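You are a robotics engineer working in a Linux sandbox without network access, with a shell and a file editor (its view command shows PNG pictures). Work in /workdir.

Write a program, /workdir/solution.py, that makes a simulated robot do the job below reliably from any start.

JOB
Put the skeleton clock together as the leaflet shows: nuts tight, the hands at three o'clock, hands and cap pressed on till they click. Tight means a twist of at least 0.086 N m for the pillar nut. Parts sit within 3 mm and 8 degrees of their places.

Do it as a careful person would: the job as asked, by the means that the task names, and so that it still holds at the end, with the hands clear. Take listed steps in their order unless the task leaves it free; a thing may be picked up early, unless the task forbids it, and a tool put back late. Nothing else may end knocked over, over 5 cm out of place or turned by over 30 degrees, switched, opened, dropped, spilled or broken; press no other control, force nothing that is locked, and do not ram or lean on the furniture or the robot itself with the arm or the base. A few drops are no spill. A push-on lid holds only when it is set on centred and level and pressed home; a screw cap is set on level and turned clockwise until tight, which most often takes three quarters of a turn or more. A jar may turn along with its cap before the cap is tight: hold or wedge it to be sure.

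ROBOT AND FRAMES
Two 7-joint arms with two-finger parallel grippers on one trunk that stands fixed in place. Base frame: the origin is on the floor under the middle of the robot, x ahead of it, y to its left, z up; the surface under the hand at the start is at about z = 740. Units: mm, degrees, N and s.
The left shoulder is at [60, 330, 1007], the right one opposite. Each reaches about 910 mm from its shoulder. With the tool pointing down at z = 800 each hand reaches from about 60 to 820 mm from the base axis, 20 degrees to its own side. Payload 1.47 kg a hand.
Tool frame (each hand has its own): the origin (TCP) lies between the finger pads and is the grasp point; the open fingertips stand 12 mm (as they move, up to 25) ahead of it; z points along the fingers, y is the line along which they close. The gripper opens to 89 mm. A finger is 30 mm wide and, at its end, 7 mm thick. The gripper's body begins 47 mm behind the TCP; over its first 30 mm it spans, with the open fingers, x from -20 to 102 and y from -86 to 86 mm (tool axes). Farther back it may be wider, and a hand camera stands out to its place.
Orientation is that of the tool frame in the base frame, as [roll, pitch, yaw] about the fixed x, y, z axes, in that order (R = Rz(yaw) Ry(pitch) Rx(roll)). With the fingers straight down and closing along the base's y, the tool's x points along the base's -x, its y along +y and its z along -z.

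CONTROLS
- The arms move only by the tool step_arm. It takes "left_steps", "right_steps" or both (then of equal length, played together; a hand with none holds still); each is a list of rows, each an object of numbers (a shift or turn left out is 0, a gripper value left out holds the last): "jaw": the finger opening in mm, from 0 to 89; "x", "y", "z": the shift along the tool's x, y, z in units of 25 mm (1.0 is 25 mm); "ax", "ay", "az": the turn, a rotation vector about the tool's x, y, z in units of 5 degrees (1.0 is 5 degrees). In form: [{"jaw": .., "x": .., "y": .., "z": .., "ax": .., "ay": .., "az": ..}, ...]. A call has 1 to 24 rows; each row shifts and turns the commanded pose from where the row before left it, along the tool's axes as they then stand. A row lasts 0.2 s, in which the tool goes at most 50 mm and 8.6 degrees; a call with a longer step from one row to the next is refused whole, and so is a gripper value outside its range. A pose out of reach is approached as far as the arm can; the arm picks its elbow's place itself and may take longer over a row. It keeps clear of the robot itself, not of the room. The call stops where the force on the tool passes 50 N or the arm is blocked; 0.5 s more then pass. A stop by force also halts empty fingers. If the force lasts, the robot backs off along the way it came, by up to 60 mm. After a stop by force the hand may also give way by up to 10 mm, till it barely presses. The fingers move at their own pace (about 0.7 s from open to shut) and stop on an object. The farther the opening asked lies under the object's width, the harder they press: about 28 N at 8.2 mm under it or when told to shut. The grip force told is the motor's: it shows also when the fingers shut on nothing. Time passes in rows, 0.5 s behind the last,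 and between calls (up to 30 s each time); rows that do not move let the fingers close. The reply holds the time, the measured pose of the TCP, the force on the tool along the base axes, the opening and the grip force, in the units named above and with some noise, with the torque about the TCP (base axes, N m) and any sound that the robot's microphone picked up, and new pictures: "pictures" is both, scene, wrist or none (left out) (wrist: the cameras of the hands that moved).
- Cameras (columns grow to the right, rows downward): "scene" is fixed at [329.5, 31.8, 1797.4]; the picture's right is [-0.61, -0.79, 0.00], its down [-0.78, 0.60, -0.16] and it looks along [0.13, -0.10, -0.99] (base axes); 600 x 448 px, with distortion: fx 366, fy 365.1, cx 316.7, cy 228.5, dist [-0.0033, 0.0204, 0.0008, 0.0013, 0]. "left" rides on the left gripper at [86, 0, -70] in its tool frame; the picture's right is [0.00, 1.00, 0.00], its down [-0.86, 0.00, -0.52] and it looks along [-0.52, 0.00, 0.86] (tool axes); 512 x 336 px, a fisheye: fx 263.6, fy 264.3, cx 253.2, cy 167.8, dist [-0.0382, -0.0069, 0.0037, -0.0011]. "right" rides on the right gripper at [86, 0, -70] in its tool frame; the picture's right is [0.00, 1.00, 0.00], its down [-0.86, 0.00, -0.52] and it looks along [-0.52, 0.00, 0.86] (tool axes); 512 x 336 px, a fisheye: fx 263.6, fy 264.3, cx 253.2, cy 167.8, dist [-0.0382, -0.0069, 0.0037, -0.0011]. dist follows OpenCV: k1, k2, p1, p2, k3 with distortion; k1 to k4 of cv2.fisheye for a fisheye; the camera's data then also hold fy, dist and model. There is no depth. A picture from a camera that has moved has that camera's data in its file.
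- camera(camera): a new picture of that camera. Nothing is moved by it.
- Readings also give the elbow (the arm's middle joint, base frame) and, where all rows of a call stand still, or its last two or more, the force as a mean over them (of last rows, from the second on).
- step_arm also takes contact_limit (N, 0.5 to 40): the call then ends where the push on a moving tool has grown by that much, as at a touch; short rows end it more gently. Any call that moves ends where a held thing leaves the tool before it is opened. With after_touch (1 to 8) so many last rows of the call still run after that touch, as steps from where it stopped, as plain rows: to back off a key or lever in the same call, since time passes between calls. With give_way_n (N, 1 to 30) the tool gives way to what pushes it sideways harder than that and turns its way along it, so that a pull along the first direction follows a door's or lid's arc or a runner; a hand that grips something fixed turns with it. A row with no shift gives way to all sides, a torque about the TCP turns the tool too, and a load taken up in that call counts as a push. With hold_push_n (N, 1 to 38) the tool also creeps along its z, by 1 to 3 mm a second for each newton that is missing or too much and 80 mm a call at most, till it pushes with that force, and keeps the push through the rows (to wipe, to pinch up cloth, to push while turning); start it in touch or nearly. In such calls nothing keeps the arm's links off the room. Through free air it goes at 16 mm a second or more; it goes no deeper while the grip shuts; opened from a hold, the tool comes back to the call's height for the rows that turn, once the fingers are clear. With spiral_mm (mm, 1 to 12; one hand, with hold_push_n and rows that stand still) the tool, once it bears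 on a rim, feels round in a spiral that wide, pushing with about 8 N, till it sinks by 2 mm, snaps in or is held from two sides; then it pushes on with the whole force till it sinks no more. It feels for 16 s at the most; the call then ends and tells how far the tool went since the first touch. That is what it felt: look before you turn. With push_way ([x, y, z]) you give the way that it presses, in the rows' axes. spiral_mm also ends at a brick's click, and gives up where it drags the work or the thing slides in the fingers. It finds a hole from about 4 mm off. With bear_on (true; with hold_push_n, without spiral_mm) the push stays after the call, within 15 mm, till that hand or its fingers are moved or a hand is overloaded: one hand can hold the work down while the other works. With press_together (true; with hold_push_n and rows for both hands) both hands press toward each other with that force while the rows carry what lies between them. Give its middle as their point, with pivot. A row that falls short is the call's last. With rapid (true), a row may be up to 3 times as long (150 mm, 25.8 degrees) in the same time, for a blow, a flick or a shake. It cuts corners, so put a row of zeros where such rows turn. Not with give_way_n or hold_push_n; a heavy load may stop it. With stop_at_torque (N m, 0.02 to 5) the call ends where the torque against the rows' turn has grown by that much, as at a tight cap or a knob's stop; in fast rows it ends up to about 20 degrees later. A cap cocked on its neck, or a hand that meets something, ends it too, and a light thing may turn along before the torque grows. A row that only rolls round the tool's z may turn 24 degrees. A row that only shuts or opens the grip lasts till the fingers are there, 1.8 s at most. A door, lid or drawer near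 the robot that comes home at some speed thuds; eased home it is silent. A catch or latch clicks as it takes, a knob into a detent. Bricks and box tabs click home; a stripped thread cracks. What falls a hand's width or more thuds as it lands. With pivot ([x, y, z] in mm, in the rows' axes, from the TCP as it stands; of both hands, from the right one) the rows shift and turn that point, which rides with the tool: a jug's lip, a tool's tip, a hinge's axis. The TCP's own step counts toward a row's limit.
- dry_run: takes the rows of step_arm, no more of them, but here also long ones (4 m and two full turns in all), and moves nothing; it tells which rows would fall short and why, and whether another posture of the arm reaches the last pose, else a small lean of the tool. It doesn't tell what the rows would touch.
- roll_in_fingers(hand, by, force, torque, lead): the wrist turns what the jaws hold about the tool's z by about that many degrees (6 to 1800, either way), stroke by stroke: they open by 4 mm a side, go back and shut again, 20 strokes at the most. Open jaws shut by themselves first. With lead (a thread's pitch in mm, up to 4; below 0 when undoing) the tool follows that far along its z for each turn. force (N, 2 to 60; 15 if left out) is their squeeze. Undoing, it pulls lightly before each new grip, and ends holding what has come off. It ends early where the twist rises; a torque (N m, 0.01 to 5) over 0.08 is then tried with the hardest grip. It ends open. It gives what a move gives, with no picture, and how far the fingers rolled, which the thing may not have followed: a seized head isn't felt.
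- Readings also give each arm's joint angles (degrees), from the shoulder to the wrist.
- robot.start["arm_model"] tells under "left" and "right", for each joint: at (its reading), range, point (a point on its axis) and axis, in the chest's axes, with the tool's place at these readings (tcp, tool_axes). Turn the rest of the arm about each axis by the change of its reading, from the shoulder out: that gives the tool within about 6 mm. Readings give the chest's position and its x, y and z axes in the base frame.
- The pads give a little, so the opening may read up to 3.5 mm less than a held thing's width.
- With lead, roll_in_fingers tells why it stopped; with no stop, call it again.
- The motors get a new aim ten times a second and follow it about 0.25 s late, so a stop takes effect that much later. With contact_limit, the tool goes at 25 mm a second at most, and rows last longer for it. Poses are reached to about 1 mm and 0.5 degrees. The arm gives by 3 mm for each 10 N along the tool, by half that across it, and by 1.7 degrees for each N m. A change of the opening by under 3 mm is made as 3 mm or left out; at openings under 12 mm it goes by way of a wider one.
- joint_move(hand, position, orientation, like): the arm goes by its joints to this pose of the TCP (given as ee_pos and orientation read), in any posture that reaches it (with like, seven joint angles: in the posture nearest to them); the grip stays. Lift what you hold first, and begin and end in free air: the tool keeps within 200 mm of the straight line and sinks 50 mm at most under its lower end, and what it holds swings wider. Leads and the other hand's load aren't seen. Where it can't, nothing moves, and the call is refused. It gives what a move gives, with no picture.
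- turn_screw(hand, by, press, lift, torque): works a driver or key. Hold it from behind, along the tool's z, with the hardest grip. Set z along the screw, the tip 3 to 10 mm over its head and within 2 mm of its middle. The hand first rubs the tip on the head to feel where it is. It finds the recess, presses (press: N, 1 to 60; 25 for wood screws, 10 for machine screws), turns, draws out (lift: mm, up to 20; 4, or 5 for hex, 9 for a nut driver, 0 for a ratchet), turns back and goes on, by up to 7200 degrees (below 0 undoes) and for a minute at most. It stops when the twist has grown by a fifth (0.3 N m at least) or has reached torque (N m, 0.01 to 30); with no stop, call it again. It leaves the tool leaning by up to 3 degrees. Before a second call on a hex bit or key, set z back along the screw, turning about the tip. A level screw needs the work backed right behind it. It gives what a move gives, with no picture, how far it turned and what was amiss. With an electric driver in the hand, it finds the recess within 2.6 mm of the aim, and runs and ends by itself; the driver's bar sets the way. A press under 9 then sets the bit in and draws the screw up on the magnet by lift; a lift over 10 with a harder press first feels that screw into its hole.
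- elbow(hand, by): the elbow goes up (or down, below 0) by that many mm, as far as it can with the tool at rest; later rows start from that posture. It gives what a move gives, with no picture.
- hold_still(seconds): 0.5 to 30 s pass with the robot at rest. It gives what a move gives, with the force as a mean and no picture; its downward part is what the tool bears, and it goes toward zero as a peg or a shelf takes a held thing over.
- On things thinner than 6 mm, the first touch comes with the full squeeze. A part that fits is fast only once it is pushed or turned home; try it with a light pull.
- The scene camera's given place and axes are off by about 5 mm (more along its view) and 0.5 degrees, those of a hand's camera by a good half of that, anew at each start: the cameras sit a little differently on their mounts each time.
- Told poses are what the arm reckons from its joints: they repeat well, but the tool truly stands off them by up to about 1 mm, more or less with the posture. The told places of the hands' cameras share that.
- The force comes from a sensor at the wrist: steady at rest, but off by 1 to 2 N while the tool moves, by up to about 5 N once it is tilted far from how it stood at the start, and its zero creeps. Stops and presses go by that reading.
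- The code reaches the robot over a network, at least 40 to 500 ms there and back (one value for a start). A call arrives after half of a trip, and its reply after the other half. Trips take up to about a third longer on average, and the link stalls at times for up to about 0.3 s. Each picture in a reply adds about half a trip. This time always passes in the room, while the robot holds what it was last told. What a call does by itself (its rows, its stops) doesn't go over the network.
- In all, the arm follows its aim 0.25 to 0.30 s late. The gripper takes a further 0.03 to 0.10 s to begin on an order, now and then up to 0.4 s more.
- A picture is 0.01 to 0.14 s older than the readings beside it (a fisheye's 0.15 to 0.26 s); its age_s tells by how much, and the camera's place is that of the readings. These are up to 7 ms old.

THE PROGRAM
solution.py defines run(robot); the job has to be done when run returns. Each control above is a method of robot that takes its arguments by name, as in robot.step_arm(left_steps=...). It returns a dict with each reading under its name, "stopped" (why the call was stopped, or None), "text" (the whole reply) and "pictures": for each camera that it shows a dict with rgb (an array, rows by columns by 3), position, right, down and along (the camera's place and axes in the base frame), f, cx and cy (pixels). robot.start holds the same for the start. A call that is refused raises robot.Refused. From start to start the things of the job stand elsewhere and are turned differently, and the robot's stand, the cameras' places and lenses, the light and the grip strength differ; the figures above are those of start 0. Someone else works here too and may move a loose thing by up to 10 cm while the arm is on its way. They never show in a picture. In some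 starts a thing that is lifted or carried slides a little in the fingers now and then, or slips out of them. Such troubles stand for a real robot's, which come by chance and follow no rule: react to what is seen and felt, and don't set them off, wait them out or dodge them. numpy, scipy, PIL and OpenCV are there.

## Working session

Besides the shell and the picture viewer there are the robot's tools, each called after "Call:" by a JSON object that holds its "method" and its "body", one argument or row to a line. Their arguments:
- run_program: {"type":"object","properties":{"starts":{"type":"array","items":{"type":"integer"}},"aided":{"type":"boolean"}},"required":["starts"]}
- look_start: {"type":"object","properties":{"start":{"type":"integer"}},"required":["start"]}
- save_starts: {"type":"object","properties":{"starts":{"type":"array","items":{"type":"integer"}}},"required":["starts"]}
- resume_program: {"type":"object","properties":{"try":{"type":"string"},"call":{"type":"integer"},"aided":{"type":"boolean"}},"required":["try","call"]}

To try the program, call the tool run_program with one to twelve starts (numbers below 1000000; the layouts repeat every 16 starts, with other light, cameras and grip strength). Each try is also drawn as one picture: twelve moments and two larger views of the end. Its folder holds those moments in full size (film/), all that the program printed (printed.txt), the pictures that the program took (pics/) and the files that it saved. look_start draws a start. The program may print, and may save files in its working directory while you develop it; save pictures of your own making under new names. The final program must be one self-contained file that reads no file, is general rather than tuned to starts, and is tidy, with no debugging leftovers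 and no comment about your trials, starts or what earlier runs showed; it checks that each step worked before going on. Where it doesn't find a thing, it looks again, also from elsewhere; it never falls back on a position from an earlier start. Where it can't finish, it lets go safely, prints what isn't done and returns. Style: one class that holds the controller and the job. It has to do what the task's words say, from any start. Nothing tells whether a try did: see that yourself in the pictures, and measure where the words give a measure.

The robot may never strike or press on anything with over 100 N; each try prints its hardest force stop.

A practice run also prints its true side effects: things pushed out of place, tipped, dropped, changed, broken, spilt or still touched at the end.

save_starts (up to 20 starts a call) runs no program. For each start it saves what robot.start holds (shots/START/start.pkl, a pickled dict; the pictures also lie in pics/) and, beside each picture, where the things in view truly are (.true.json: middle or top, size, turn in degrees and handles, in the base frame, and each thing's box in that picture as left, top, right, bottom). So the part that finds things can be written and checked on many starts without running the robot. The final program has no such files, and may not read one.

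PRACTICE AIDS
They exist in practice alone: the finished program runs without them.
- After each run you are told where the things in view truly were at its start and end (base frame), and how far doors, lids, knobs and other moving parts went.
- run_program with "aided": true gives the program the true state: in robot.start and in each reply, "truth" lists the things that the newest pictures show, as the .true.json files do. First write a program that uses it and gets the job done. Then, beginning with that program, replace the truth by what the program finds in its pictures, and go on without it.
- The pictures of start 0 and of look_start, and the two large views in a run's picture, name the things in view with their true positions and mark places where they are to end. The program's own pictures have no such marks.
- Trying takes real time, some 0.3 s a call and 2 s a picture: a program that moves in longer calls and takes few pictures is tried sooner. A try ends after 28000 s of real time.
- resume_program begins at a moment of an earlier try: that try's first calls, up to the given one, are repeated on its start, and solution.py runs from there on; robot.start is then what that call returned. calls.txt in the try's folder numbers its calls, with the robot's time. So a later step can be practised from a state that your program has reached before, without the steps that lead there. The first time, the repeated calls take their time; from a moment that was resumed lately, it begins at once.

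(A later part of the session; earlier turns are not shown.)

Call:
{"method": "run_program", "body": {
  "starts": [0,1,2,4,5,6,7,8,9,15],
  "aided": true
}}

```text
start 0: the program ran to its end; ended at 1639 s after 684 calls; force stops 5, the hardest at 144 N; side effects: vs leaflet was pushed out of place; picture: runs/015_start0/film.png
truly, at the start (base frame, mm): clock back middle [582.0, 1.0, 797.0], turned -89.0 degrees; spring barrel middle [504.0, -353.0, 760.0], turned 40.0 degrees; great wheel middle [731.0, 69.0, 759.0], turned -179.0 degrees; copper wheel middle [704.0, -343.0, 759.0], turned 164.0 degrees; escape wheel middle [366.0, -130.0, 759.0], turned 153.0 degrees; blued anchor middle [850.0, -263.0, 759.0], turned -68.0 degrees; front plate middle [595.0, 205.0, 760.0], turned -104.0 degrees; small wheel middle [385.0, 11.0, 747.0], turned -152.0 degrees; hour wheel middle [719.0, -56.0, 756.0], turned -81.0 degrees; enamel dial middle [439.0, 245.0, 756.0], turned -104.0 degrees; pillar nut middle [612.0, -166.0, 753.0], turned -169.0 degrees; pillar nut middle [647.0, -207.0, 753.0], turned -146.0 degrees; pillar nut middle [575.0, -328.0, 746.0], turned -90.0 degrees; hour hand middle [514.0, -173.0, 752.0], turned -90.0 degrees; minute hand middle [704.0, -14.0, 744.0], turned -3.0 degrees; centre cap middle [522.0, -240.0, 755.0], turned 174.0 degrees
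truly, at the end (base frame, mm): clock back middle [610.0, -175.0, 797.0], turned -151.0 degrees; spring barrel middle [592.0, -143.0, 779.0], turned 12.0 degrees; great wheel middle [610.0, -174.0, 778.0], turned 103.0 degrees; copper wheel middle [589.0, -200.0, 778.0], turned 97.0 degrees; escape wheel middle [613.0, -216.0, 778.0], turned 31.0 degrees; blued anchor middle [636.0, -204.0, 778.0], turned -158.0 degrees; front plate middle [619.0, -191.0, 808.0], turned -151.0 degrees; small wheel middle [388.0, 12.0, 747.0], turned -153.0 degrees; hour wheel middle [724.0, -42.0, 754.0], turned -82.0 degrees; enamel dial middle [439.0, 245.0, 756.0], turned -104.0 degrees; pillar nut middle [548.0, -178.0, 809.0], turned 164.0 degrees; pillar nut middle [563.0, -156.0, 767.0], turned -129.0 degrees; pillar nut middle [642.0, -232.0, 809.0], turned -163.0 degrees; hour hand middle [766.0, -397.0, 752.0], turned -28.0 degrees; minute hand middle [704.0, -13.0, 745.0], turned -3.0 degrees; centre cap middle [792.0, -426.0, 755.0], turned -153.0 degrees
^^^^^^^^^^^^^^^^^^^^^^^^^^^^^^^^^^^^^^^^^^^^^^^^^^^^^^^
  File "solution.py", line 747, in busy_spots
    sheet = overview(views, centre, half, 2, things)
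  File "solution.py", line 605, in overview
    return Record(image=(total / (weights[..., None] + 1e-30)).astype(np.float32), seen=weights > 0,
                                  ~~~~~~~^^^^^^^^^^^
TypeError: 'float' object is not subscriptable

[c684 t1639 cpu139] setbacks 22

start 1: the program ran to its end; ended at 1309 s after 723 calls; force stops 0; side effects: none; picture: runs/015_start1/film.png
truly, at the start (base frame, mm): clock back middle [590.0, 50.0, 797.0], turned -90.0 degrees; spring barrel middle [557.0, -333.0, 760.0], turned -16.0 degrees; great wheel middle [671.0, -301.0, 759.0], turned 73.0 degrees; copper wheel middle [868.0, -262.0, 759.0], turned 135.0 degrees; escape wheel middle [615.0, -180.0, 767.0], turned -113.0 degrees; blued anchor middle [751.0, -55.0, 759.0], turned 112.0 degrees; front plate middle [655.0, 304.0, 760.0], turned -83.0 degrees; small wheel middle [361.0, 67.0, 747.0], turned -90.0 degrees; hour wheel middle [417.0, -194.0, 752.0], turned -152.0 degrees; enamel dial middle [495.0, 284.0, 756.0], turned -83.0 degrees; pillar nut middle [603.0, -65.0, 749.0], turned 86.0 degrees; pillar nut middle [550.0, -126.0, 753.0], turned 157.0 degrees; pillar nut middle [566.0, -182.0, 753.0], turned 103.0 degrees; hour hand middle [433.0, 1.0, 744.0], turned -87.0 degrees; minute hand middle [742.0, -13.0, 744.0], turned 92.0 degrees; centre cap middle [520.0, -190.0, 754.0], turned 155.0 degrees
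truly, at the end (base frame, mm): clock back middle [581.0, 43.0, 797.0], turned -90.0 degrees; spring barrel middle [545.0, 43.0, 779.0], turned 13.0 degrees; great wheel middle [581.0, 43.0, 778.0], turned 120.0 degrees; copper wheel middle [593.0, 12.0, 778.0], turned -118.0 degrees; escape wheel middle [618.0, 26.0, 778.0], turned -114.0 degrees; blued anchor middle [620.0, 52.0, 778.0], turned -92.0 degrees; front plate middle [378.0, -275.0, 748.0], turned -139.0 degrees; small wheel middle [361.0, 67.0, 747.0], turned -90.0 degrees; hour wheel middle [326.0, -224.0, 752.0], turned 139.0 degrees; enamel dial middle [495.0, 284.0, 756.0], turned -83.0 degrees; pillar nut middle [603.0, -65.0, 749.0], turned 86.0 degrees; pillar nut middle [550.0, -126.0, 753.0], turned 157.0 degrees; pillar nut middle [566.0, -182.0, 753.0], turned 103.0 degrees; hour hand middle [433.0, 1.0, 744.0], turned -87.0 degrees; minute hand middle [742.0, -13.0, 744.0], turned 92.0 degrees; centre cap middle [520.0, -190.0, 755.0], turned 155.0 degrees
Stopped: the front plate is nowhere to be seen. Not fitted: front plate, pillar nut, pillar nut, pillar nut, small wheel, hour wheel, enamel dial, hour hand, minute hand, centre cap
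[c723 t1309 cpu110] setbacks 8

start 2: the program ran to its end; ended at 2300 s after 1365 calls; force stops 0; side effects: none; picture: runs/015_start2/film.png
truly, at the start (base frame, mm): clock back middle [595.0, 101.0, 797.0], turned -92.0 degrees; spring barrel middle [871.0, -196.0, 760.0], turned -75.0 degrees; great wheel middle [588.0, -294.0, 759.0], turned 141.0 degrees; copper wheel middle [672.0, -225.0, 759.0], turned -174.0 degrees; escape wheel middle [411.0, 91.0, 759.0], turned -1.0 degrees; blued anchor middle [365.0, -93.0, 759.0], turned -105.0 degrees; front plate middle [662.0, 306.0, 760.0], turned -89.0 degrees; small wheel middle [592.0, -30.0, 755.0], turned 84.0 degrees; hour wheel middle [353.0, 1.0, 752.0], turned -121.0 degrees; enamel dial middle [501.0, 303.0, 756.0], turned -89.0 degrees; pillar nut middle [560.0, -114.0, 753.0], turned -169.0 degrees; pillar nut middle [599.0, -128.0, 753.0], turned -97.0 degrees; pillar nut middle [469.0, -254.0, 746.0], turned -19.0 degrees; hour hand middle [499.0, -35.0, 752.0], turned -131.0 degrees; minute hand middle [718.0, 92.0, 744.0], turned -2.0 degrees; centre cap middle [580.0, -226.0, 747.0], turned -47.0 degrees
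truly, at the end (base frame, mm): clock back middle [596.0, 101.0, 797.0], turned -91.0 degrees; spring barrel middle [560.0, 102.0, 779.0], turned -50.0 degrees; great wheel middle [595.0, 101.0, 778.0], turned -179.0 degrees; copper wheel middle [607.0, 70.0, 778.0], turned -85.0 degrees; escape wheel middle [632.0, 83.0, 778.0], turned 50.0 degrees; blued anchor middle [635.0, 109.0, 778.0], turned -88.0 degrees; front plate middle [614.0, 101.0, 808.0], turned -91.0 degrees; small wheel middle [592.0, -30.0, 755.0], turned 84.0 degrees; hour wheel middle [353.0, 1.0, 752.0], turned -121.0 degrees; enamel dial middle [501.0, 303.0, 756.0], turned -89.0 degrees; pillar nut middle [390.0, 143.0, 746.0], turned -148.0 degrees; pillar nut middle [599.0, -128.0, 753.0], turned -97.0 degrees; pillar nut middle [662.0, 99.0, 809.0], turned 27.0 degrees; hour hand middle [499.0, -35.0, 752.0], turned -131.0 degrees; minute hand middle [718.0, 92.0, 744.0], turned -2.0 degrees; centre cap middle [580.0, -226.0, 747.0], turned -47.0 degrees
Stopped: the pillar nut could not be fitted. Not fitted: pillar nut, pillar nut, pillar nut, small wheel, hour wheel, enamel dial, hour hand, minute hand, centre cap
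[c1365 t2300 cpu99] setbacks 20

start 4: the program ran to its end; ended at 2223 s after 1311 calls; force stops 0; side effects: none; picture: runs/015_start4/film.png
truly, at the start (base frame, mm): clock back middle [570.0, 50.0, 797.0], turned -90.0 degrees; spring barrel middle [742.0, 64.0, 764.0], turned -16.0 degrees; great wheel middle [411.0, -249.0, 759.0], turned 167.0 degrees; copper wheel middle [784.0, -229.0, 759.0], turned -99.0 degrees; escape wheel middle [403.0, 117.0, 759.0], turned 145.0 degrees; blued anchor middle [366.0, -118.0, 759.0], turned 11.0 degrees; front plate middle [677.0, 257.0, 760.0], turned -90.0 degrees; small wheel middle [619.0, -220.0, 755.0], turned -170.0 degrees; hour wheel middle [582.0, -291.0, 752.0], turned -57.0 degrees; enamel dial middle [516.0, 256.0, 756.0], turned -90.0 degrees; pillar nut middle [541.0, -122.0, 753.0], turned 176.0 degrees; pillar nut middle [548.0, -155.0, 753.0], turned 90.0 degrees; pillar nut middle [560.0, -225.0, 753.0], turned -2.0 degrees; hour hand middle [352.0, -19.0, 744.0], turned -175.0 degrees; minute hand middle [734.0, 71.0, 744.0], turned 4.0 degrees; centre cap middle [397.0, -179.0, 747.0], turned 139.0 degrees
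truly, at the end (base frame, mm): clock back middle [571.0, 50.0, 797.0], turned -90.0 degrees; spring barrel middle [535.0, 50.0, 779.0], turned -13.0 degrees; great wheel middle [571.0, 50.0, 778.0], turned -172.0 degrees; copper wheel middle [583.0, 20.0, 778.0], turned 6.0 degrees; escape wheel middle [608.0, 34.0, 778.0], turned 43.0 degrees; blued anchor middle [610.0, 60.0, 778.0], turned -91.0 degrees; front plate middle [589.0, 50.0, 808.0], turned -90.0 degrees; small wheel middle [619.0, -220.0, 755.0], turned -170.0 degrees; hour wheel middle [582.0, -291.0, 752.0], turned -57.0 degrees; enamel dial middle [516.0, 256.0, 756.0], turned -90.0 degrees; pillar nut middle [637.0, 51.0, 809.0], turned -131.0 degrees; pillar nut middle [390.0, 121.0, 746.0], turned 145.0 degrees; pillar nut middle [560.0, -225.0, 753.0], turned -2.0 degrees; hour hand middle [352.0, -19.0, 744.0], turned -175.0 degrees; minute hand middle [734.0, 71.0, 744.0], turned 4.0 degrees; centre cap middle [397.0, -179.0, 747.0], turned 139.0 degrees
Stopped: the pillar nut could not be fitted. Not fitted: pillar nut, pillar nut, pillar nut, small wheel, hour wheel, enamel dial, hour hand, minute hand, centre cap
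[c1311 t2223 cpu101] setbacks 15

start 5: the program ran to its end; ended at 1485 s after 798 calls; force stops 4, the hardest at 64 N; side effects: pressed on console with the arm or base; picture: runs/015_start5/film.png
truly, at the start (base frame, mm): clock back middle [690.0, 50.0, 797.0], turned -90.0 degrees; spring barrel middle [840.0, 129.0, 760.0], turned 123.0 degrees; great wheel middle [839.0, -79.0, 767.0], turned -72.0 degrees; copper wheel middle [478.0, -119.0, 759.0], turned 7.0 degrees; escape wheel middle [526.0, -38.0, 759.0], turned 144.0 degrees; blued anchor middle [477.0, -232.0, 759.0], turned 168.0 degrees; front plate middle [775.0, 286.0, 760.0], turned -81.0 degrees; small wheel middle [775.0, -323.0, 747.0], turned 165.0 degrees; hour wheel middle [847.0, -291.0, 752.0], turned -172.0 degrees; enamel dial middle [616.0, 260.0, 756.0], turned -81.0 degrees; pillar nut middle [702.0, -58.0, 750.0], turned 3.0 degrees; pillar nut middle [651.0, -160.0, 753.0], turned -91.0 degrees; pillar nut middle [662.0, -299.0, 746.0], turned 114.0 degrees; hour hand middle [635.0, -83.0, 752.0], turned -21.0 degrees; minute hand middle [840.0, 19.0, 744.0], turned 15.0 degrees; centre cap middle [700.0, -310.0, 747.0], turned 144.0 degrees
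truly, at the end (base frame, mm): clock back middle [405.0, 78.0, 797.0], turned -117.0 degrees; spring barrel middle [373.0, 94.0, 779.0], turned 100.0 degrees; great wheel middle [405.0, 78.0, 778.0], turned -96.0 degrees; copper wheel middle [401.0, 45.0, 778.0], turned -33.0 degrees; escape wheel middle [430.0, 46.0, 778.0], turned 180.0 degrees; blued anchor middle [444.0, 68.0, 778.0], turned -117.0 degrees; front plate middle [421.0, 69.0, 808.0], turned -117.0 degrees; small wheel middle [775.0, -323.0, 747.0], turned 165.0 degrees; hour wheel middle [847.0, -291.0, 752.0], turned -172.0 degrees; enamel dial middle [616.0, 260.0, 756.0], turned -81.0 degrees; pillar nut middle [702.0, -58.0, 750.0], turned 3.0 degrees; pillar nut middle [464.0, 48.0, 809.0], turned -63.0 degrees; pillar nut middle [508.0, 239.0, 745.0], turned -100.0 degrees; hour hand middle [635.0, -83.0, 752.0], turned -21.0 degrees; minute hand middle [840.0, 19.0, 744.0], turned 15.0 degrees; centre cap middle [700.0, -310.0, 747.0], turned 144.0 degrees
Stopped: the clock is nowhere to be seen. Not fitted: pillar nut, pillar nut, pillar nut, small wheel, hour wheel, enamel dial, hour hand, minute hand, centre cap
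The arm could not be parked: the arm fell short of its goal
[c795 t1485 cpu83] setbacks 17

start 6: the program ran to its end; ended at 2307 s after 1231 calls; force stops 3, the hardest at 73 N; side effects: none; picture: runs/015_start6/film.png
truly, at the start (base frame, mm): clock back middle [667.0, 146.0, 797.0], turned 91.0 degrees; spring barrel middle [768.0, -263.0, 760.0], turned 136.0 degrees; great wheel middle [834.0, 210.0, 759.0], turned -134.0 degrees; copper wheel middle [517.0, -143.0, 759.0], turned -17.0 degrees; escape wheel middle [693.0, -130.0, 767.0], turned -84.0 degrees; blued anchor middle [564.0, -120.0, 747.0], turned -170.0 degrees; front plate middle [772.0, 446.0, 755.0], turned -16.0 degrees; small wheel middle [866.0, 74.0, 747.0], turned 99.0 degrees; hour wheel middle [471.0, 50.0, 752.0], turned -57.0 degrees; enamel dial middle [586.0, 390.0, 756.0], turned -99.0 degrees; pillar nut middle [704.0, 21.0, 753.0], turned -1.0 degrees; pillar nut middle [674.0, -76.0, 753.0], turned -33.0 degrees; pillar nut middle [676.0, -198.0, 746.0], turned -26.0 degrees; hour hand middle [575.0, -47.0, 746.0], turned -86.0 degrees; minute hand middle [804.0, 104.0, 744.0], turned -3.0 degrees; centre cap middle [446.0, -58.0, 747.0], turned -49.0 degrees
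truly, at the end (base frame, mm): clock back middle [533.0, 145.0, 797.0], turned 67.0 degrees; spring barrel middle [566.0, 131.0, 779.0], turned -164.0 degrees; great wheel middle [533.0, 145.0, 778.0], turned -132.0 degrees; copper wheel middle [534.0, 178.0, 778.0], turned -54.0 degrees; escape wheel middle [505.0, 175.0, 778.0], turned -39.0 degrees; blued anchor middle [493.0, 152.0, 778.0], turned 74.0 degrees; front plate middle [517.0, 152.0, 808.0], turned 67.0 degrees; small wheel middle [866.0, 74.0, 747.0], turned 99.0 degrees; hour wheel middle [472.0, 52.0, 754.0], turned -58.0 degrees; enamel dial middle [586.0, 390.0, 756.0], turned -99.0 degrees; pillar nut middle [704.0, 21.0, 753.0], turned -1.0 degrees; pillar nut middle [472.0, 171.0, 809.0], turned -42.0 degrees; pillar nut middle [473.0, -154.0, 746.0], turned 46.0 degrees; hour hand middle [575.0, -47.0, 746.0], turned -86.0 degrees; minute hand middle [804.0, 104.0, 744.0], turned -3.0 degrees; centre cap middle [446.0, -58.0, 747.0], turned -49.0 degrees
Stopped: the pillar nut could not be fitted. Not fitted: pillar nut, pillar nut, pillar nut, small wheel, hour wheel, enamel dial, hour hand, minute hand, centre cap
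[c1231 t2307 cpu105] setbacks 19

start 7: the program ran to its end; ended at 2303 s after 1126 calls; force stops 0; side effects: none; picture: runs/015_start7/film.png
truly, at the start (base frame, mm): clock back middle [590.0, 50.0, 797.0], turned -90.0 degrees; spring barrel middle [892.0, -231.0, 760.0], turned 178.0 degrees; great wheel middle [383.0, -68.0, 759.0], turned 107.0 degrees; copper wheel middle [597.0, -300.0, 759.0], turned -150.0 degrees; escape wheel middle [762.0, -25.0, 759.0], turned -99.0 degrees; blued anchor middle [389.0, -180.0, 759.0], turned -62.0 degrees; front plate middle [734.0, 258.0, 760.0], turned -90.0 degrees; small wheel middle [444.0, 164.0, 747.0], turned 104.0 degrees; hour wheel middle [618.0, -221.0, 760.0], turned 52.0 degrees; enamel dial middle [572.0, 258.0, 756.0], turned -90.0 degrees; pillar nut middle [583.0, -69.0, 751.0], turned -135.0 degrees; pillar nut middle [582.0, -138.0, 753.0], turned 118.0 degrees; pillar nut middle [548.0, -210.0, 753.0], turned 90.0 degrees; hour hand middle [387.0, 35.0, 744.0], turned 47.0 degrees; minute hand middle [738.0, 40.0, 744.0], turned 5.0 degrees; centre cap middle [384.0, -225.0, 747.0], turned -80.0 degrees
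truly, at the end (base frame, mm): clock back middle [560.0, 71.0, 797.0], turned -86.0 degrees; spring barrel middle [524.0, 69.0, 779.0], turned -150.0 degrees; great wheel middle [559.0, 72.0, 778.0], turned 128.0 degrees; copper wheel middle [573.0, 41.0, 778.0], turned -41.0 degrees; escape wheel middle [597.0, 57.0, 778.0], turned -111.0 degrees; blued anchor middle [598.0, 83.0, 778.0], turned -88.0 degrees; front plate middle [578.0, 73.0, 808.0], turned -86.0 degrees; small wheel middle [547.0, 94.0, 811.0], turned 167.0 degrees; hour wheel middle [560.0, 71.0, 816.0], turned 71.0 degrees; enamel dial middle [560.0, 72.0, 824.0], turned -87.0 degrees; pillar nut middle [528.0, 126.0, 809.0], turned 90.0 degrees; pillar nut middle [535.0, 14.0, 809.0], turned 148.0 degrees; hour hand middle [562.0, 51.0, 834.0], turned -85.0 degrees; minute hand middle [365.0, -28.0, 744.0], turned -134.0 degrees; centre cap middle [384.0, -225.0, 747.0], turned -80.0 degrees; dial rest middle [640.0, 258.0, 746.0], turned -90.0 degrees
Stopped: the minute hand could not be fitted. Not fitted: minute hand, centre cap
[c1126 t2302 cpu95] setbacks 14

start 8: the program ran to its end; ended at 1882 s after 816 calls; force stops 10, the hardest at 68 N; side effects: none; picture: runs/015_start8/film.png
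truly, at the start (base frame, mm): clock back middle [564.0, -51.0, 797.0], turned -91.0 degrees; spring barrel middle [662.0, -391.0, 760.0], turned 70.0 degrees; great wheel middle [418.0, -133.0, 759.0], turned -131.0 degrees; copper wheel middle [689.0, -71.0, 756.0], turned 137.0 degrees; escape wheel middle [699.0, 67.0, 759.0], turned 125.0 degrees; blued anchor middle [408.0, -229.0, 759.0], turned 114.0 degrees; front plate middle [693.0, 182.0, 760.0], turned -89.0 degrees; small wheel middle [347.0, -182.0, 747.0], turned 36.0 degrees; hour wheel middle [816.0, -350.0, 752.0], turned 120.0 degrees; enamel dial middle [532.0, 180.0, 756.0], turned -89.0 degrees; pillar nut middle [626.0, -195.0, 753.0], turned 40.0 degrees; pillar nut middle [551.0, -238.0, 753.0], turned 5.0 degrees; pillar nut middle [589.0, -365.0, 746.0], turned -156.0 degrees; hour hand middle [503.0, -221.0, 752.0], turned -90.0 degrees; minute hand middle [715.0, -89.0, 744.0], turned 6.0 degrees; centre cap middle [423.0, -278.0, 747.0], turned 38.0 degrees
truly, at the end (base frame, mm): clock back middle [401.0, -35.0, 797.0], turned -125.0 degrees; spring barrel middle [372.0, -14.0, 779.0], turned 72.0 degrees; great wheel middle [401.0, -35.0, 778.0], turned -156.0 degrees; copper wheel middle [394.0, -68.0, 778.0], turned 62.0 degrees; escape wheel middle [421.0, -70.0, 778.0], turned 119.0 degrees; blued anchor middle [438.0, -49.0, 778.0], turned -137.0 degrees; front plate middle [416.0, -45.0, 808.0], turned -125.0 degrees; small wheel middle [347.0, -182.0, 747.0], turned 36.0 degrees; hour wheel middle [816.0, -350.0, 752.0], turned 120.0 degrees; enamel dial middle [532.0, 180.0, 756.0], turned -89.0 degrees; pillar nut middle [364.0, -55.0, 809.0], turned 38.0 degrees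; pillar nut middle [455.0, -73.0, 809.0], turned -53.0 degrees; pillar nut middle [346.0, -65.0, 809.0], turned -141.0 degrees; hour hand middle [503.0, -221.0, 752.0], turned -90.0 degrees; minute hand middle [715.0, -89.0, 744.0], turned 6.0 degrees; centre cap middle [423.0, -278.0, 747.0], turned 38.0 degrees
Stopped: the pillar nut could not be fitted. Not fitted: pillar nut, pillar nut, small wheel, hour wheel, enamel dial, hour hand, minute hand, centre cap
[c816 t1882 cpu207] setbacks 35

start 9: the program ran to its end; ended at 668 s after 329 calls; force stops 0; side effects: none; picture: runs/015_start9/film.png
truly, at the start (base frame, mm): clock back middle [541.0, -50.0, 797.0], turned 88.0 degrees; spring barrel middle [717.0, -69.0, 760.0], turned -14.0 degrees; great wheel middle [797.0, -193.0, 767.0], turned 75.0 degrees; copper wheel middle [779.0, -395.0, 759.0], turned 74.0 degrees; escape wheel middle [475.0, -322.0, 759.0], turned 179.0 degrees; blued anchor middle [799.0, -138.0, 748.0], turned 1.0 degrees; front plate middle [700.0, 193.0, 760.0], turned -94.0 degrees; small wheel middle [682.0, 66.0, 747.0], turned -33.0 degrees; hour wheel middle [706.0, -368.0, 752.0], turned -98.0 degrees; enamel dial middle [539.0, 204.0, 756.0], turned -94.0 degrees; pillar nut middle [622.0, -177.0, 753.0], turned 140.0 degrees; pillar nut middle [610.0, -228.0, 753.0], turned -126.0 degrees; pillar nut middle [593.0, -325.0, 753.0], turned -29.0 degrees; hour hand middle [454.0, -225.0, 744.0], turned -109.0 degrees; minute hand middle [798.0, -72.0, 744.0], turned -12.0 degrees; centre cap middle [526.0, -377.0, 747.0], turned -28.0 degrees
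truly, at the end (base frame, mm): clock back middle [541.0, -50.0, 797.0], turned 88.0 degrees; spring barrel middle [577.0, -51.0, 779.0], turned -21.0 degrees; great wheel middle [541.0, -50.0, 778.0], turned 119.0 degrees; copper wheel middle [531.0, -19.0, 778.0], turned -113.0 degrees; escape wheel middle [504.0, -31.0, 778.0], turned -167.0 degrees; blued anchor middle [799.0, -138.0, 748.0], turned 1.0 degrees; front plate middle [700.0, 193.0, 760.0], turned -94.0 degrees; small wheel middle [682.0, 66.0, 747.0], turned -33.0 degrees; hour wheel middle [706.0, -368.0, 752.0], turned -98.0 degrees; enamel dial middle [539.0, 204.0, 756.0], turned -94.0 degrees; pillar nut middle [622.0, -177.0, 753.0], turned 140.0 degrees; pillar nut middle [610.0, -228.0, 753.0], turned -126.0 degrees; pillar nut middle [593.0, -325.0, 753.0], turned -29.0 degrees; hour hand middle [454.0, -225.0, 744.0], turned -109.0 degrees; minute hand middle [798.0, -72.0, 744.0], turned -12.0 degrees; centre cap middle [526.0, -377.0, 747.0], turned -28.0 degrees
Stopped: the blued anchor could not be fitted. Not fitted: blued anchor, front plate, pillar nut, pillar nut, pillar nut, small wheel, hour wheel, enamel dial, hour hand, minute hand, centre cap
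[c329 t668 cpu109] setbacks 15

start 15: the program ran to its end; ended at 2057 s after 1232 calls; force stops 0; side effects: none; picture: runs/015_start15/film.png
truly, at the start (base frame, mm): clock back middle [602.0, 103.0, 797.0], turned -90.0 degrees; spring barrel middle [617.0, -44.0, 767.0], turned -91.0 degrees; great wheel middle [720.0, -262.0, 759.0], turned 124.0 degrees; copper wheel middle [327.0, 6.0, 759.0], turned -162.0 degrees; escape wheel middle [763.0, -116.0, 755.0], turned -71.0 degrees; blued anchor middle [749.0, 68.0, 759.0], turned -47.0 degrees; front plate middle [771.0, 424.0, 753.0], turned -92.0 degrees; small wheel middle [447.0, 200.0, 747.0], turned 130.0 degrees; hour wheel middle [408.0, 125.0, 752.0], turned -170.0 degrees; enamel dial middle [558.0, 376.0, 756.0], turned -102.0 degrees; pillar nut middle [548.0, -50.0, 753.0], turned 90.0 degrees; pillar nut middle [610.0, -118.0, 753.0], turned -45.0 degrees; pillar nut middle [531.0, -222.0, 746.0], turned -67.0 degrees; hour hand middle [530.0, -100.0, 752.0], turned -87.0 degrees; minute hand middle [777.0, -44.0, 744.0], turned 171.0 degrees; centre cap middle [415.0, -118.0, 747.0], turned -67.0 degrees
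truly, at the end (base frame, mm): clock back middle [603.0, 103.0, 797.0], turned -90.0 degrees; spring barrel middle [567.0, 103.0, 779.0], turned -92.0 degrees; great wheel middle [602.0, 104.0, 778.0], turned 169.0 degrees; copper wheel middle [615.0, 72.0, 778.0], turned -115.0 degrees; escape wheel middle [639.0, 86.0, 778.0], turned 40.0 degrees; blued anchor middle [642.0, 112.0, 778.0], turned -91.0 degrees; front plate middle [620.0, 104.0, 808.0], turned -90.0 degrees; small wheel middle [447.0, 200.0, 747.0], turned 130.0 degrees; hour wheel middle [408.0, 125.0, 752.0], turned -170.0 degrees; enamel dial middle [558.0, 376.0, 756.0], turned -102.0 degrees; pillar nut middle [391.0, -3.0, 746.0], turned -28.0 degrees; pillar nut middle [610.0, -118.0, 753.0], turned -45.0 degrees; pillar nut middle [669.0, 103.0, 809.0], turned -31.0 degrees; hour hand middle [530.0, -100.0, 752.0], turned -87.0 degrees; minute hand middle [777.0, -44.0, 744.0], turned 171.0 degrees; centre cap middle [415.0, -118.0, 747.0], turned -67.0 degrees
Stopped: the pillar nut could not be fitted. Not fitted: pillar nut, pillar nut, pillar nut, small wheel, hour wheel, enamel dial, hour hand, minute hand, centre cap
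[c1232 t2056 cpu77] setbacks 13
```

```bash
cd /workdir
for s in 2 0; do echo "--- $s"; awk '/== pillar nut/{f=1} f' runs/015_start$s/log.txt | grep -v "slide to\|examine" | head -26 | cut -c1-210; done
```

```text
--- 2
== pillar nut [c386 t739 cpu77]
   -> left pillar nut [ 468.5 -253.5  740. ] y-0.0 t0.0 s0.79 (err [-0.  1. -0.] y-19.0 t0) [c392 t750 cpu78] J[35, 56, 34, 65, -28, 60, -68] side 60 ez 1133
  grasp pillar nut left w 20 jaw 36 tilt 0 roll -5 cost 0.0
    grasp c394 [-0.3  0.4 -0. ] [0.  0.  0.3] s0.83 L181
   held 19.6 [ 0.2 -0.  -0.4] [ 0.  -0.2  0.4]
    line_up c401 [-0.1  0.5 -0.1] [ 0.1  0.9 -0. ] s0.71 L200
    check_clock c401 [-0.4 -0.1  0.3] [ 0.  -0.1  0.1] s0.52 L1596
    rolled 1100.0 7 [660.8  99.  833.3] y158.0 t179.6 [0.01, 0.01, -0.02]
    stop [c410 t918 cpu78] the twist at the wrist rose to the torque asked for [ 0.4 -0.2  0.2]
    rolled 1031.0 9 [661.6  99.5 831. ] y-128.9 t179.5 [0.03, 0.04, -0.01]
    stop [c412 t930 cpu78] the twist at the wrist rose to the torque asked for [ 0.3 -0.2  0.4]
    rolled 1.0 2 [661.5  99.5 833.1] y-129.9 t179.9 [0.02, 0.03, -0.01]
!! Setback: the arm fell short of its goal
  recover [c415 t936 cpu78] [661.6  99.8 852.6] y131.5 t179.9 29.1 J[-20, 85, 98, 73, -88, 100, -176] side 152 ez 1040 ['left hand out of reach, approached as far as the arm can: row 1 (row 1: joint 7 at its en
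    joints relax [c416 t937 cpu78] J[-20, 87, 103, 72, -91, 103, -176] side 150 ez 1036
== pillar nut [c417 t941 cpu78]
   -> left pillar nut [ 559.3 -113.7  747.9] y42.4 t0.0 s0.81 (err [-1.  0.  0.] y-169.0 t0) [c423 t956 cpu79] J[51, 48, -13, 71, 8, 62, 77] side -25 ez 1166
  grasp pillar nut left w 20 jaw 36 tilt 0 roll -6 cost 0.0
    grasp c425 [ 0.4  0.3 -0. ] [-0.   0.   0.3] s0.83 L137
   held 19.2 [-0.7  0.3 -0.6] [0.3 0.1 0.3]
    line_up c432 [-0.2  0.3 -0.1] [ 0.2  0.5 -0. ] s0.61 L197
    check_clock c432 [0.6 0.2 0.2] [ 0.  -0.1  0.3] s0.51 L1593
!! Setback: the pillar nut did not find its pin
  recover [c484 t1040 cpu80] [661.5  98.2 840.9] y-1.2 t179.9 19.2 J[26, 42, -7, 78, 5, 60, 17] side -14 ez 1191 ["left joints allow a turn about the tool's z of: [210.0, -180.0]", "stopped in row 5 (left hand)
  place [390.  120.4 740.1] y60.0 t0.4 tool tilt 0 roll 2
== pillar nut [c490 t1050 cpu80]
--- 0
== pillar nut [c382 t769 cpu75]
    joints park [c383 t773 cpu75] J[7, -47, -5, 149, -4, 78, 4] side 26 ez 1245
   -> right pillar nut [ 575.9 -328.6  739.8] y-84.8 t0.0 s0.80 (err [ 1. -1. -1.] y-90.0 t0) [c390 t786 cpu76] J[-36, 24, 37, 117, -16, 44, -70] side -63 ez 1258
  grasp pillar nut right w 20 jaw 36 tilt 0 roll 5 cost 0.0
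    grasp c392 [0.2 0.  0. ] [-0.   0.   0.1] s0.86 L181
   held 19.5 [ 1.   0.5 -0. ] [ 0.7 -0.3  0.7]
    line_up c399 [-0.6 -0.4 -0.1] [-0.1 -0.1 -0. ] s0.77 L195
    check_clock c399 [ 1.3  0.1 -0.2] [-0.   0.   0.3] s0.55 L1748
    rolled 1030.0 7 [648.6   3.2 833.2] y-129.1 t179.6 [0.0, 0.11, -0.02]
    rolled 1090.0 7 [648.6   2.9 831.1] y-140.1 t179.1 [0.03, 0.07, -0.01]
    stop [c410 t968 cpu76] the twist at the wrist rose to the torque asked for [ 0.6 -0.4 -0.3]
    rolled 30.0 2 [648.5   3.9 832.9] y61.6 t179.5 [0.01, 0.08, -0.02]
    confirm c414 [0.2 0.2 0.1] [ 0.1  0.2 -0.1] s0.76 L180
  DONE pillar nut [648.8   3.  803.8] y-88.6 t0.0 s0.80 (err [1. 0. 0.] y-101.0 t0) [c421 t987 cpu76]
== pillar nut [c421 t987 cpu76]
   -> right pillar nut [ 613.7 -165.9  748. ] y-0.1 t0.0 s0.88 (err [2. 0. 0.] y-169.0 t0) [c427 t999 cpu77] J[-2, 30, 20, 101, -9, 50, -75] side -39 ez 1235
  grasp pillar nut right w 20 jaw 36 tilt 0 roll -2 cost 0.0
    grasp c429 [ 0.4 -0.1 -0. ] [-0.  0. -0.] s0.85 L136
   held 19.5 [-0.4 -1.   0. ] [ 0.2 -0.6  0.1]
    line_up c436 [ 0.2 -1.  -0. ] [-0.2 -0.2  0. ] s0.63 L194
    check_clock c436 [ 1.3  0.8 -0.1] [-0.1 -0.  -0.1] s0.58 L3577
    rolled 1120.0 7 [555.5 -55.5 832.9] y-159.6 t179.3 [0.02, 0.06, -0.01]
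    stop [c443 t1160 cpu78] the twist at the wrist rose to the torque asked for [-0.2  0.   0.3]
    rolled 1037.0 8 [555.5 -54.7 831. ] y-78.7 t179.3 [-0.04, -0.03, -0.03]
    stop [c445 t1173 cpu78] the twist at the wrist rose to the torque asked for [ 0.2  0.1 -0.1]
    rolled 0.0 2 [555.2 -54.5 833.1] y-78.4 t179.8 [-0.03, 0.02, -0.02]
```

```bash
cd /workdir; for s in 0 5 6 8; do echo "--- $s"; awk '/== pillar nut/{f=1} f' runs/015_start$s/log.txt | grep -A7 -m1 "Setback" | grep -v "slide to\|examine" | cut -c1-250; grep -m2 -B2 -A1 "stop.*force" runs/015_start$s/log.txt | cut -c1-250; done
```

```text
--- 0
!! Setback: the arm fell short of its goal
  recover [c448 t1179 cpu78] [555.8 -55.6 853.6] y172.8 t179.7 29.6 J[85, 86, -100, 96, 85, 100, 175] side 213 ez 1035 ['right hand out of reach, approached as far as the arm can: row 2 (row 2: joint 7 at its end (1 is at the shoulder); short by 1.0 
    joints relax [c449 t1181 cpu78] J[78, 92, -118, 90, 92, 118, 175] side 189 ez 1021
== pillar nut [c450 t1186 cpu78]
   -> right pillar nut [555.7 -55.  803.7] y-88.6 t0.1 s0.84 (err [ 1. -0.  0.] y-134.0 t0) [c458 t1200 cpu78] J[-17, 34, 54, 100, -27, 61, -63] side -102 ez 1233
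  grasp pillar nut right w 20 jaw 36 tilt 0 roll 17 cost 0.0
    grasp c460 [0.2 0.  0. ] [-0.   0.  -0.4] s0.85 L137
  recover [c471 t1219 cpu79] [556.1 -55.2 849.2] y61.8 t179.8 19.1 J[-6, 33, 41, 101, -26, 56, -16] side -82 ez 1232 ["right joints allow a turn about the tool's z of: [210.0, -180.0]"]
  place [ 390.  -104.2  740. ] y-105.0 t0.0 tool tilt 0 roll -4
    stop [c473 t1223 cpu79] stopped in row 8 (right hand): the force on the tool passed its limit at 60 N (the readings are from after the stop); the commanded pose is now the me [ 3.2  0.4 -0.9]
!! Setback: stopped in row 8 (right hand): the force on the tool passed its limit at 60 N (the readings are from after the stop); the commanded pose is now the measured one
  place [ 390.  -104.2  740. ] y-105.0 t0.0 tool tilt 0 roll -4
--- 5
!! Setback: the arm fell short of its goal
  recover [c384 t839 cpu56] [714.   64.1 853.6] y143.7 t179.7 29.1 J[-1, 79, 85, 42, -79, 94, -175] side 64 ez 1057 ['left hand out of reach, approached as far as the arm can: row 7 (row 7: joint 7 at its end (1 is at the shoulder); short by 0.0 mm a
    joints relax [c385 t842 cpu56] J[-8, 70, 90, 51, -75, 102, -171] side 90 ez 1106
== pillar nut [c386 t846 cpu56]
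    joints park [c387 t847 cpu56] J[0, -47, 0, 149, 0, 78, 0] side -1 ez 1246
   -> right pillar nut [ 661.8 -298.9  739.6] y-148.2 t0.0 s0.82 (err [-0.  0. -1.] y114.0 t0) [c394 t861 cpu57] J[31, 39, -34, 94, 22, 54, 68] side 74 ez 1207
  grasp pillar nut right w 20.0 jaw 36.0 tilt 0 roll 0 cost 1.9
    slide to 3.0: 10.5 [0.3 0.5] [-0.1  0.3  0.6]
!! Setback: the pillar nut did not find its pin
  recover [c474 t984 cpu60] [718.2  64.5 840.5] y1.0 t179.6 19.2 J[18, 63, 10, 42, -9, 76, 26] side 10 ez 1095 ["left joints allow a turn about the tool's z of: [210.0, -160.0]", "stopped in row 5 (left hand): the force on the tool changed by as much
  place [468.2 124.8 740.2] y-105.1 t1.0 tool tilt 0 roll -3
--
    slide to 3.0: 10.7 [-0.1 -0. ] [-0.2  0.   0.2]
!! Setback: the pillar nut did not find its pin
  recover [c547 t1091 cpu61] [716.5  62.6 841.2] y-29.3 t179.8 19.5 J[17, 62, 12, 43, -11, 76, -3] side 13 ez 1099 ["left joints allow a turn about the tool's z of: [180.0, -190.0]", "stopped in row 6 (left hand): the force on the tool changed by as 
  place [468.3 124.8 740.1] y60.0 t0.6 tool tilt 0 roll -3
--- 6
!! Setback: the pillar nut slipped out of the fingers
  recover [c365 t757 cpu83] [ 498.8 -181.1  782.4] y-60.3 t168.1 12.4 J[29, 48, 26, 86, -25, 39, 3] side 63 ez 1168 ["left joints allow a turn about the tool's z of: [190.0, -210.0]"]
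== pillar nut [c365 t757 cpu83]
   -> left pillar nut [ 497.  -180.6  739.6] y-106.1 t0.0 s0.81 (err [-0.  0. -1.] y-51.0 t0) [c371 t769 cpu84] J[44, 49, 10, 69, -12, 63, 86] side 19 ez 1160
  grasp pillar nut left w 20 jaw 36 tilt 0 roll 3 cost 0.0
    grasp c373 [-0.  -0.6 -0. ] [-0.  0.  0.] s0.80 L180
   held 19.7 [-0.2  0.5 -0.6] [0.4 0.3 0.1]
  recover [c409 t984 cpu85] [601.3 145.1 849.3] y1.6 t179.7 19.7 J[29, 27, -11, 101, 6, 53, 16] side -20 ez 1244 ["left joints allow a turn about the tool's z of: [230.0, -190.0]"]
  place [472.9 170.7 740.3] y59.7 t1.9 tool tilt 0 roll -9
    stop [c411 t988 cpu85] stopped in row 7 (left hand): the force on the tool passed its limit at 72 N (the readings are from after the stop); the commanded pose is now the mea [-4.   2.3 -3.5]
!! Setback: stopped in row 7 (left hand): the force on the tool passed its limit at 72 N (the readings are from after the stop); the commanded pose is now the measured one
  place [472.9 170.7 740.3] y59.7 t1.9 tool tilt 0 roll -9
--- 8
!! Setback: the arm fell short of its goal
  recover [c333 t937 cpu59] [ 534.6 -105.9  856.2] y165.1 t179.7 29.2 J[88, 87, -102, 107, 83, 100, 175] side 236 ez 1033 ['right hand out of reach, approached as far as the arm can: row 3 (row 3: joint 7 at its end (1 is at the shoulder); short by 1
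    joints relax [c334 t940 cpu59] J[82, 85, -115, 98, 81, 114, 175] side 216 ez 1053
== pillar nut [c335 t944 cpu59]
   -> right pillar nut [ 534.7 -106.4  803.8] y-88.9 t0.2 s0.78 (err [-1.  1.  0.] y-107.0 t0) [c341 t956 cpu59] J[39, 15, -13, 112, 1, 53, 80] side 14 ez 1276
  grasp pillar nut right w 20 jaw 36 tilt 0 roll 21 cost 0.0
    grasp c343 [0.  0.3 0. ] [-0. -0.  1.] s0.82 L141
  recover [c350 t971 cpu60] [ 534.1 -107.1  848.8] y60.0 t179.4 19.5 J[26, 19, 0, 113, 0, 48, -35] side 1 ez 1268 ["right joints allow a turn about the tool's z of: [250.0, -150.0]"]
  place [365.  -53.4 740. ] y-105.0 t0.1 tool tilt 0 roll -12
    stop [c352 t975 cpu60] stopped in row 9 (right hand): the force on the tool passed its limit at 55 N (the readings are from after the stop); the commanded pose is now the me [ 0.6 -1.  -9.1]
!! Setback: stopped in row 9 (right hand): the force on the tool passed its limit at 55 N (the readings are from after the stop); the commanded pose is now the measured one
  place [365.  -53.4 740. ] y-105.0 t0.1 tool tilt 0 roll -12
```

```bash
cd /workdir; echo "--- 1"; awk '/== front plate/{f=1} f' runs/015_start1/log.txt | grep -v "^     [a-z]" | head -34 | cut -c1-170; echo "--- 9"; awk '/== blued anchor/{f=1} f' runs/015_start9/log.txt | head -9 | cut -c1-170
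```

```text
--- 1
== front plate [c255 t512 cpu49]
  examine front plate [637.8 302.  751.9] y-82.9 t0.0 s0.65 (err [-0.  0.  0.] y-83.0 t0)
    joints park [c256 t516 cpu49] J[9, -48, -7, 150, -5, 78, 6] side -35 ez 1242
   -> left front plate [637.  301.7 751.9] y-83.0 t0.0 s0.71 (err [-1. -0.  0.] y-83.0 t0) [c263 t529 cpu49] J[28, 31, -34, 94, 15, 60, 68] side -59 ez 1237
  grasp front plate left w 15 jaw 23 tilt 0 roll 11 cost 0.0
    grasp c265 [ 0.9  0.2 -0.4] [-0.  0.  0.] s0.57 L1146
   held 14.0 [-0.3 -0.3 -0.2] [ 0.7 -0.2  0.3]
    line_up c272 [-0.5 -0.3 -0.5] [0.1 0.7 0. ] s0.44 L1411
    check_clock c272 [-1.1 -0.1 -0. ] [-0.   0.   0.8] s0.18 L1632
!! Setback: the clock is not where it was
  recover [c272 t546 cpu49] [551.3  50.9 888. ] y0.1 t179.9 14.0 J[39, 23, -11, 101, 5, 57, 26] side -17 ez 1257 ["left joints allow a turn about the tool's z of: [210.0,
  place [ 331.4 -314.8  740.8] y-149.9 t0.6 tool tilt 0 roll 8
!! Setback: the arm fell short of its goal
  place [ 331.4 -314.8  740.8] y-149.9 t0.6 tool tilt 0 roll 8
!! Setback: the arm fell short of its goal
  place [ 331.4 -314.8  740.8] y-149.9 t0.6 tool tilt 0 roll 8
!! Setback: the arm fell short of its goal
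!! Setback: the arm fell short of its goal
  recover [c277 t557 cpu50] [609.1  75.8 955.5] y51.5 t174.1 88.8 J[43, 26, -20, 86, 4, 67, 74] side -29 ez 1247 ["left joints allow a turn about the tool's z of: [260.0,
  place [ 331.4 -314.8  740.8] y-149.9 t0.6 tool tilt 0 roll 8
!! Setback: the arm fell short of its goal
  place [ 331.4 -314.8  740.8] y-149.9 t0.6 tool tilt 0 roll 8
!! Setback: the arm fell short of its goal
  place [ 331.4 -314.8  740.8] y-149.9 t0.6 tool tilt 0 roll 8
!! Setback: the arm fell short of its goal
  clock [580.5  42.6 739.1] y-90.0 t0.2 0.59 [c292 t587 cpu53]
== front plate [c292 t587 cpu53]
    joints park [c309 t612 cpu53] J[-3, -47, 2, 150, 2, 77, -2] side -13 ez 1245
stock [c334 t648 cpu61] 
    joints park [c359 t698 cpu61] J[36, -53, -26, 149, -20, 82, 23] side -138 ez 1220
stock [c376 t723 cpu66] 
    joints park [c393 t754 cpu66] J[-36, -53, 26, 149, 21, 82, -23] side -141 ez 1220
stock [c418 t790 cpu72] 
    joints park [c443 t836 cpu72] J[39, -54, -28, 148, -22, 83, 25] side -150 ez 1217
--- 9
== blued anchor [c242 t476 cpu60]
  examine blued anchor [ 795.2 -117.1  744.9] y-88.7 t90.4 s0.58 (err [-0.  1. -1.] y1.0 t90)
   -> right blued anchor [ 795.2 -117.7  743.9] y-89.0 t90.1 s0.55 (err [-1.  1. -2.] y1.0 t90) [c249 t488 cpu63] J[3, 59, 20, 58, -17, 54, -74] side -33 ez 1117
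!! Setback: there is no way to grip the blued anchor
  recover [c249 t488 cpu63] [ 781.1 -140.2  824.7] y28.7 t166.9 88.9 J[3, 59, 20, 58, -17, 54, -74] side -33 ez 1117 ["right joints allow a turn about the tool's z of: [2
== blued anchor [c249 t488 cpu63]
  examine blued anchor [ 795.2 -117.7  743.9] y-89.0 t90.1 s0.55 (err [-1.  1. -2.] y1.0 t90)
   -> right blued anchor [ 795.2 -117.8  743.9] y-88.9 t90.3 s0.56 (err [-0.  1. -2.] y1.0 t90) [c255 t501 cpu67] J[22, 58, -13, 58, 9, 53, 78] side 20 ez 1120
!! Setback: there is no way to grip the blued anchor
```

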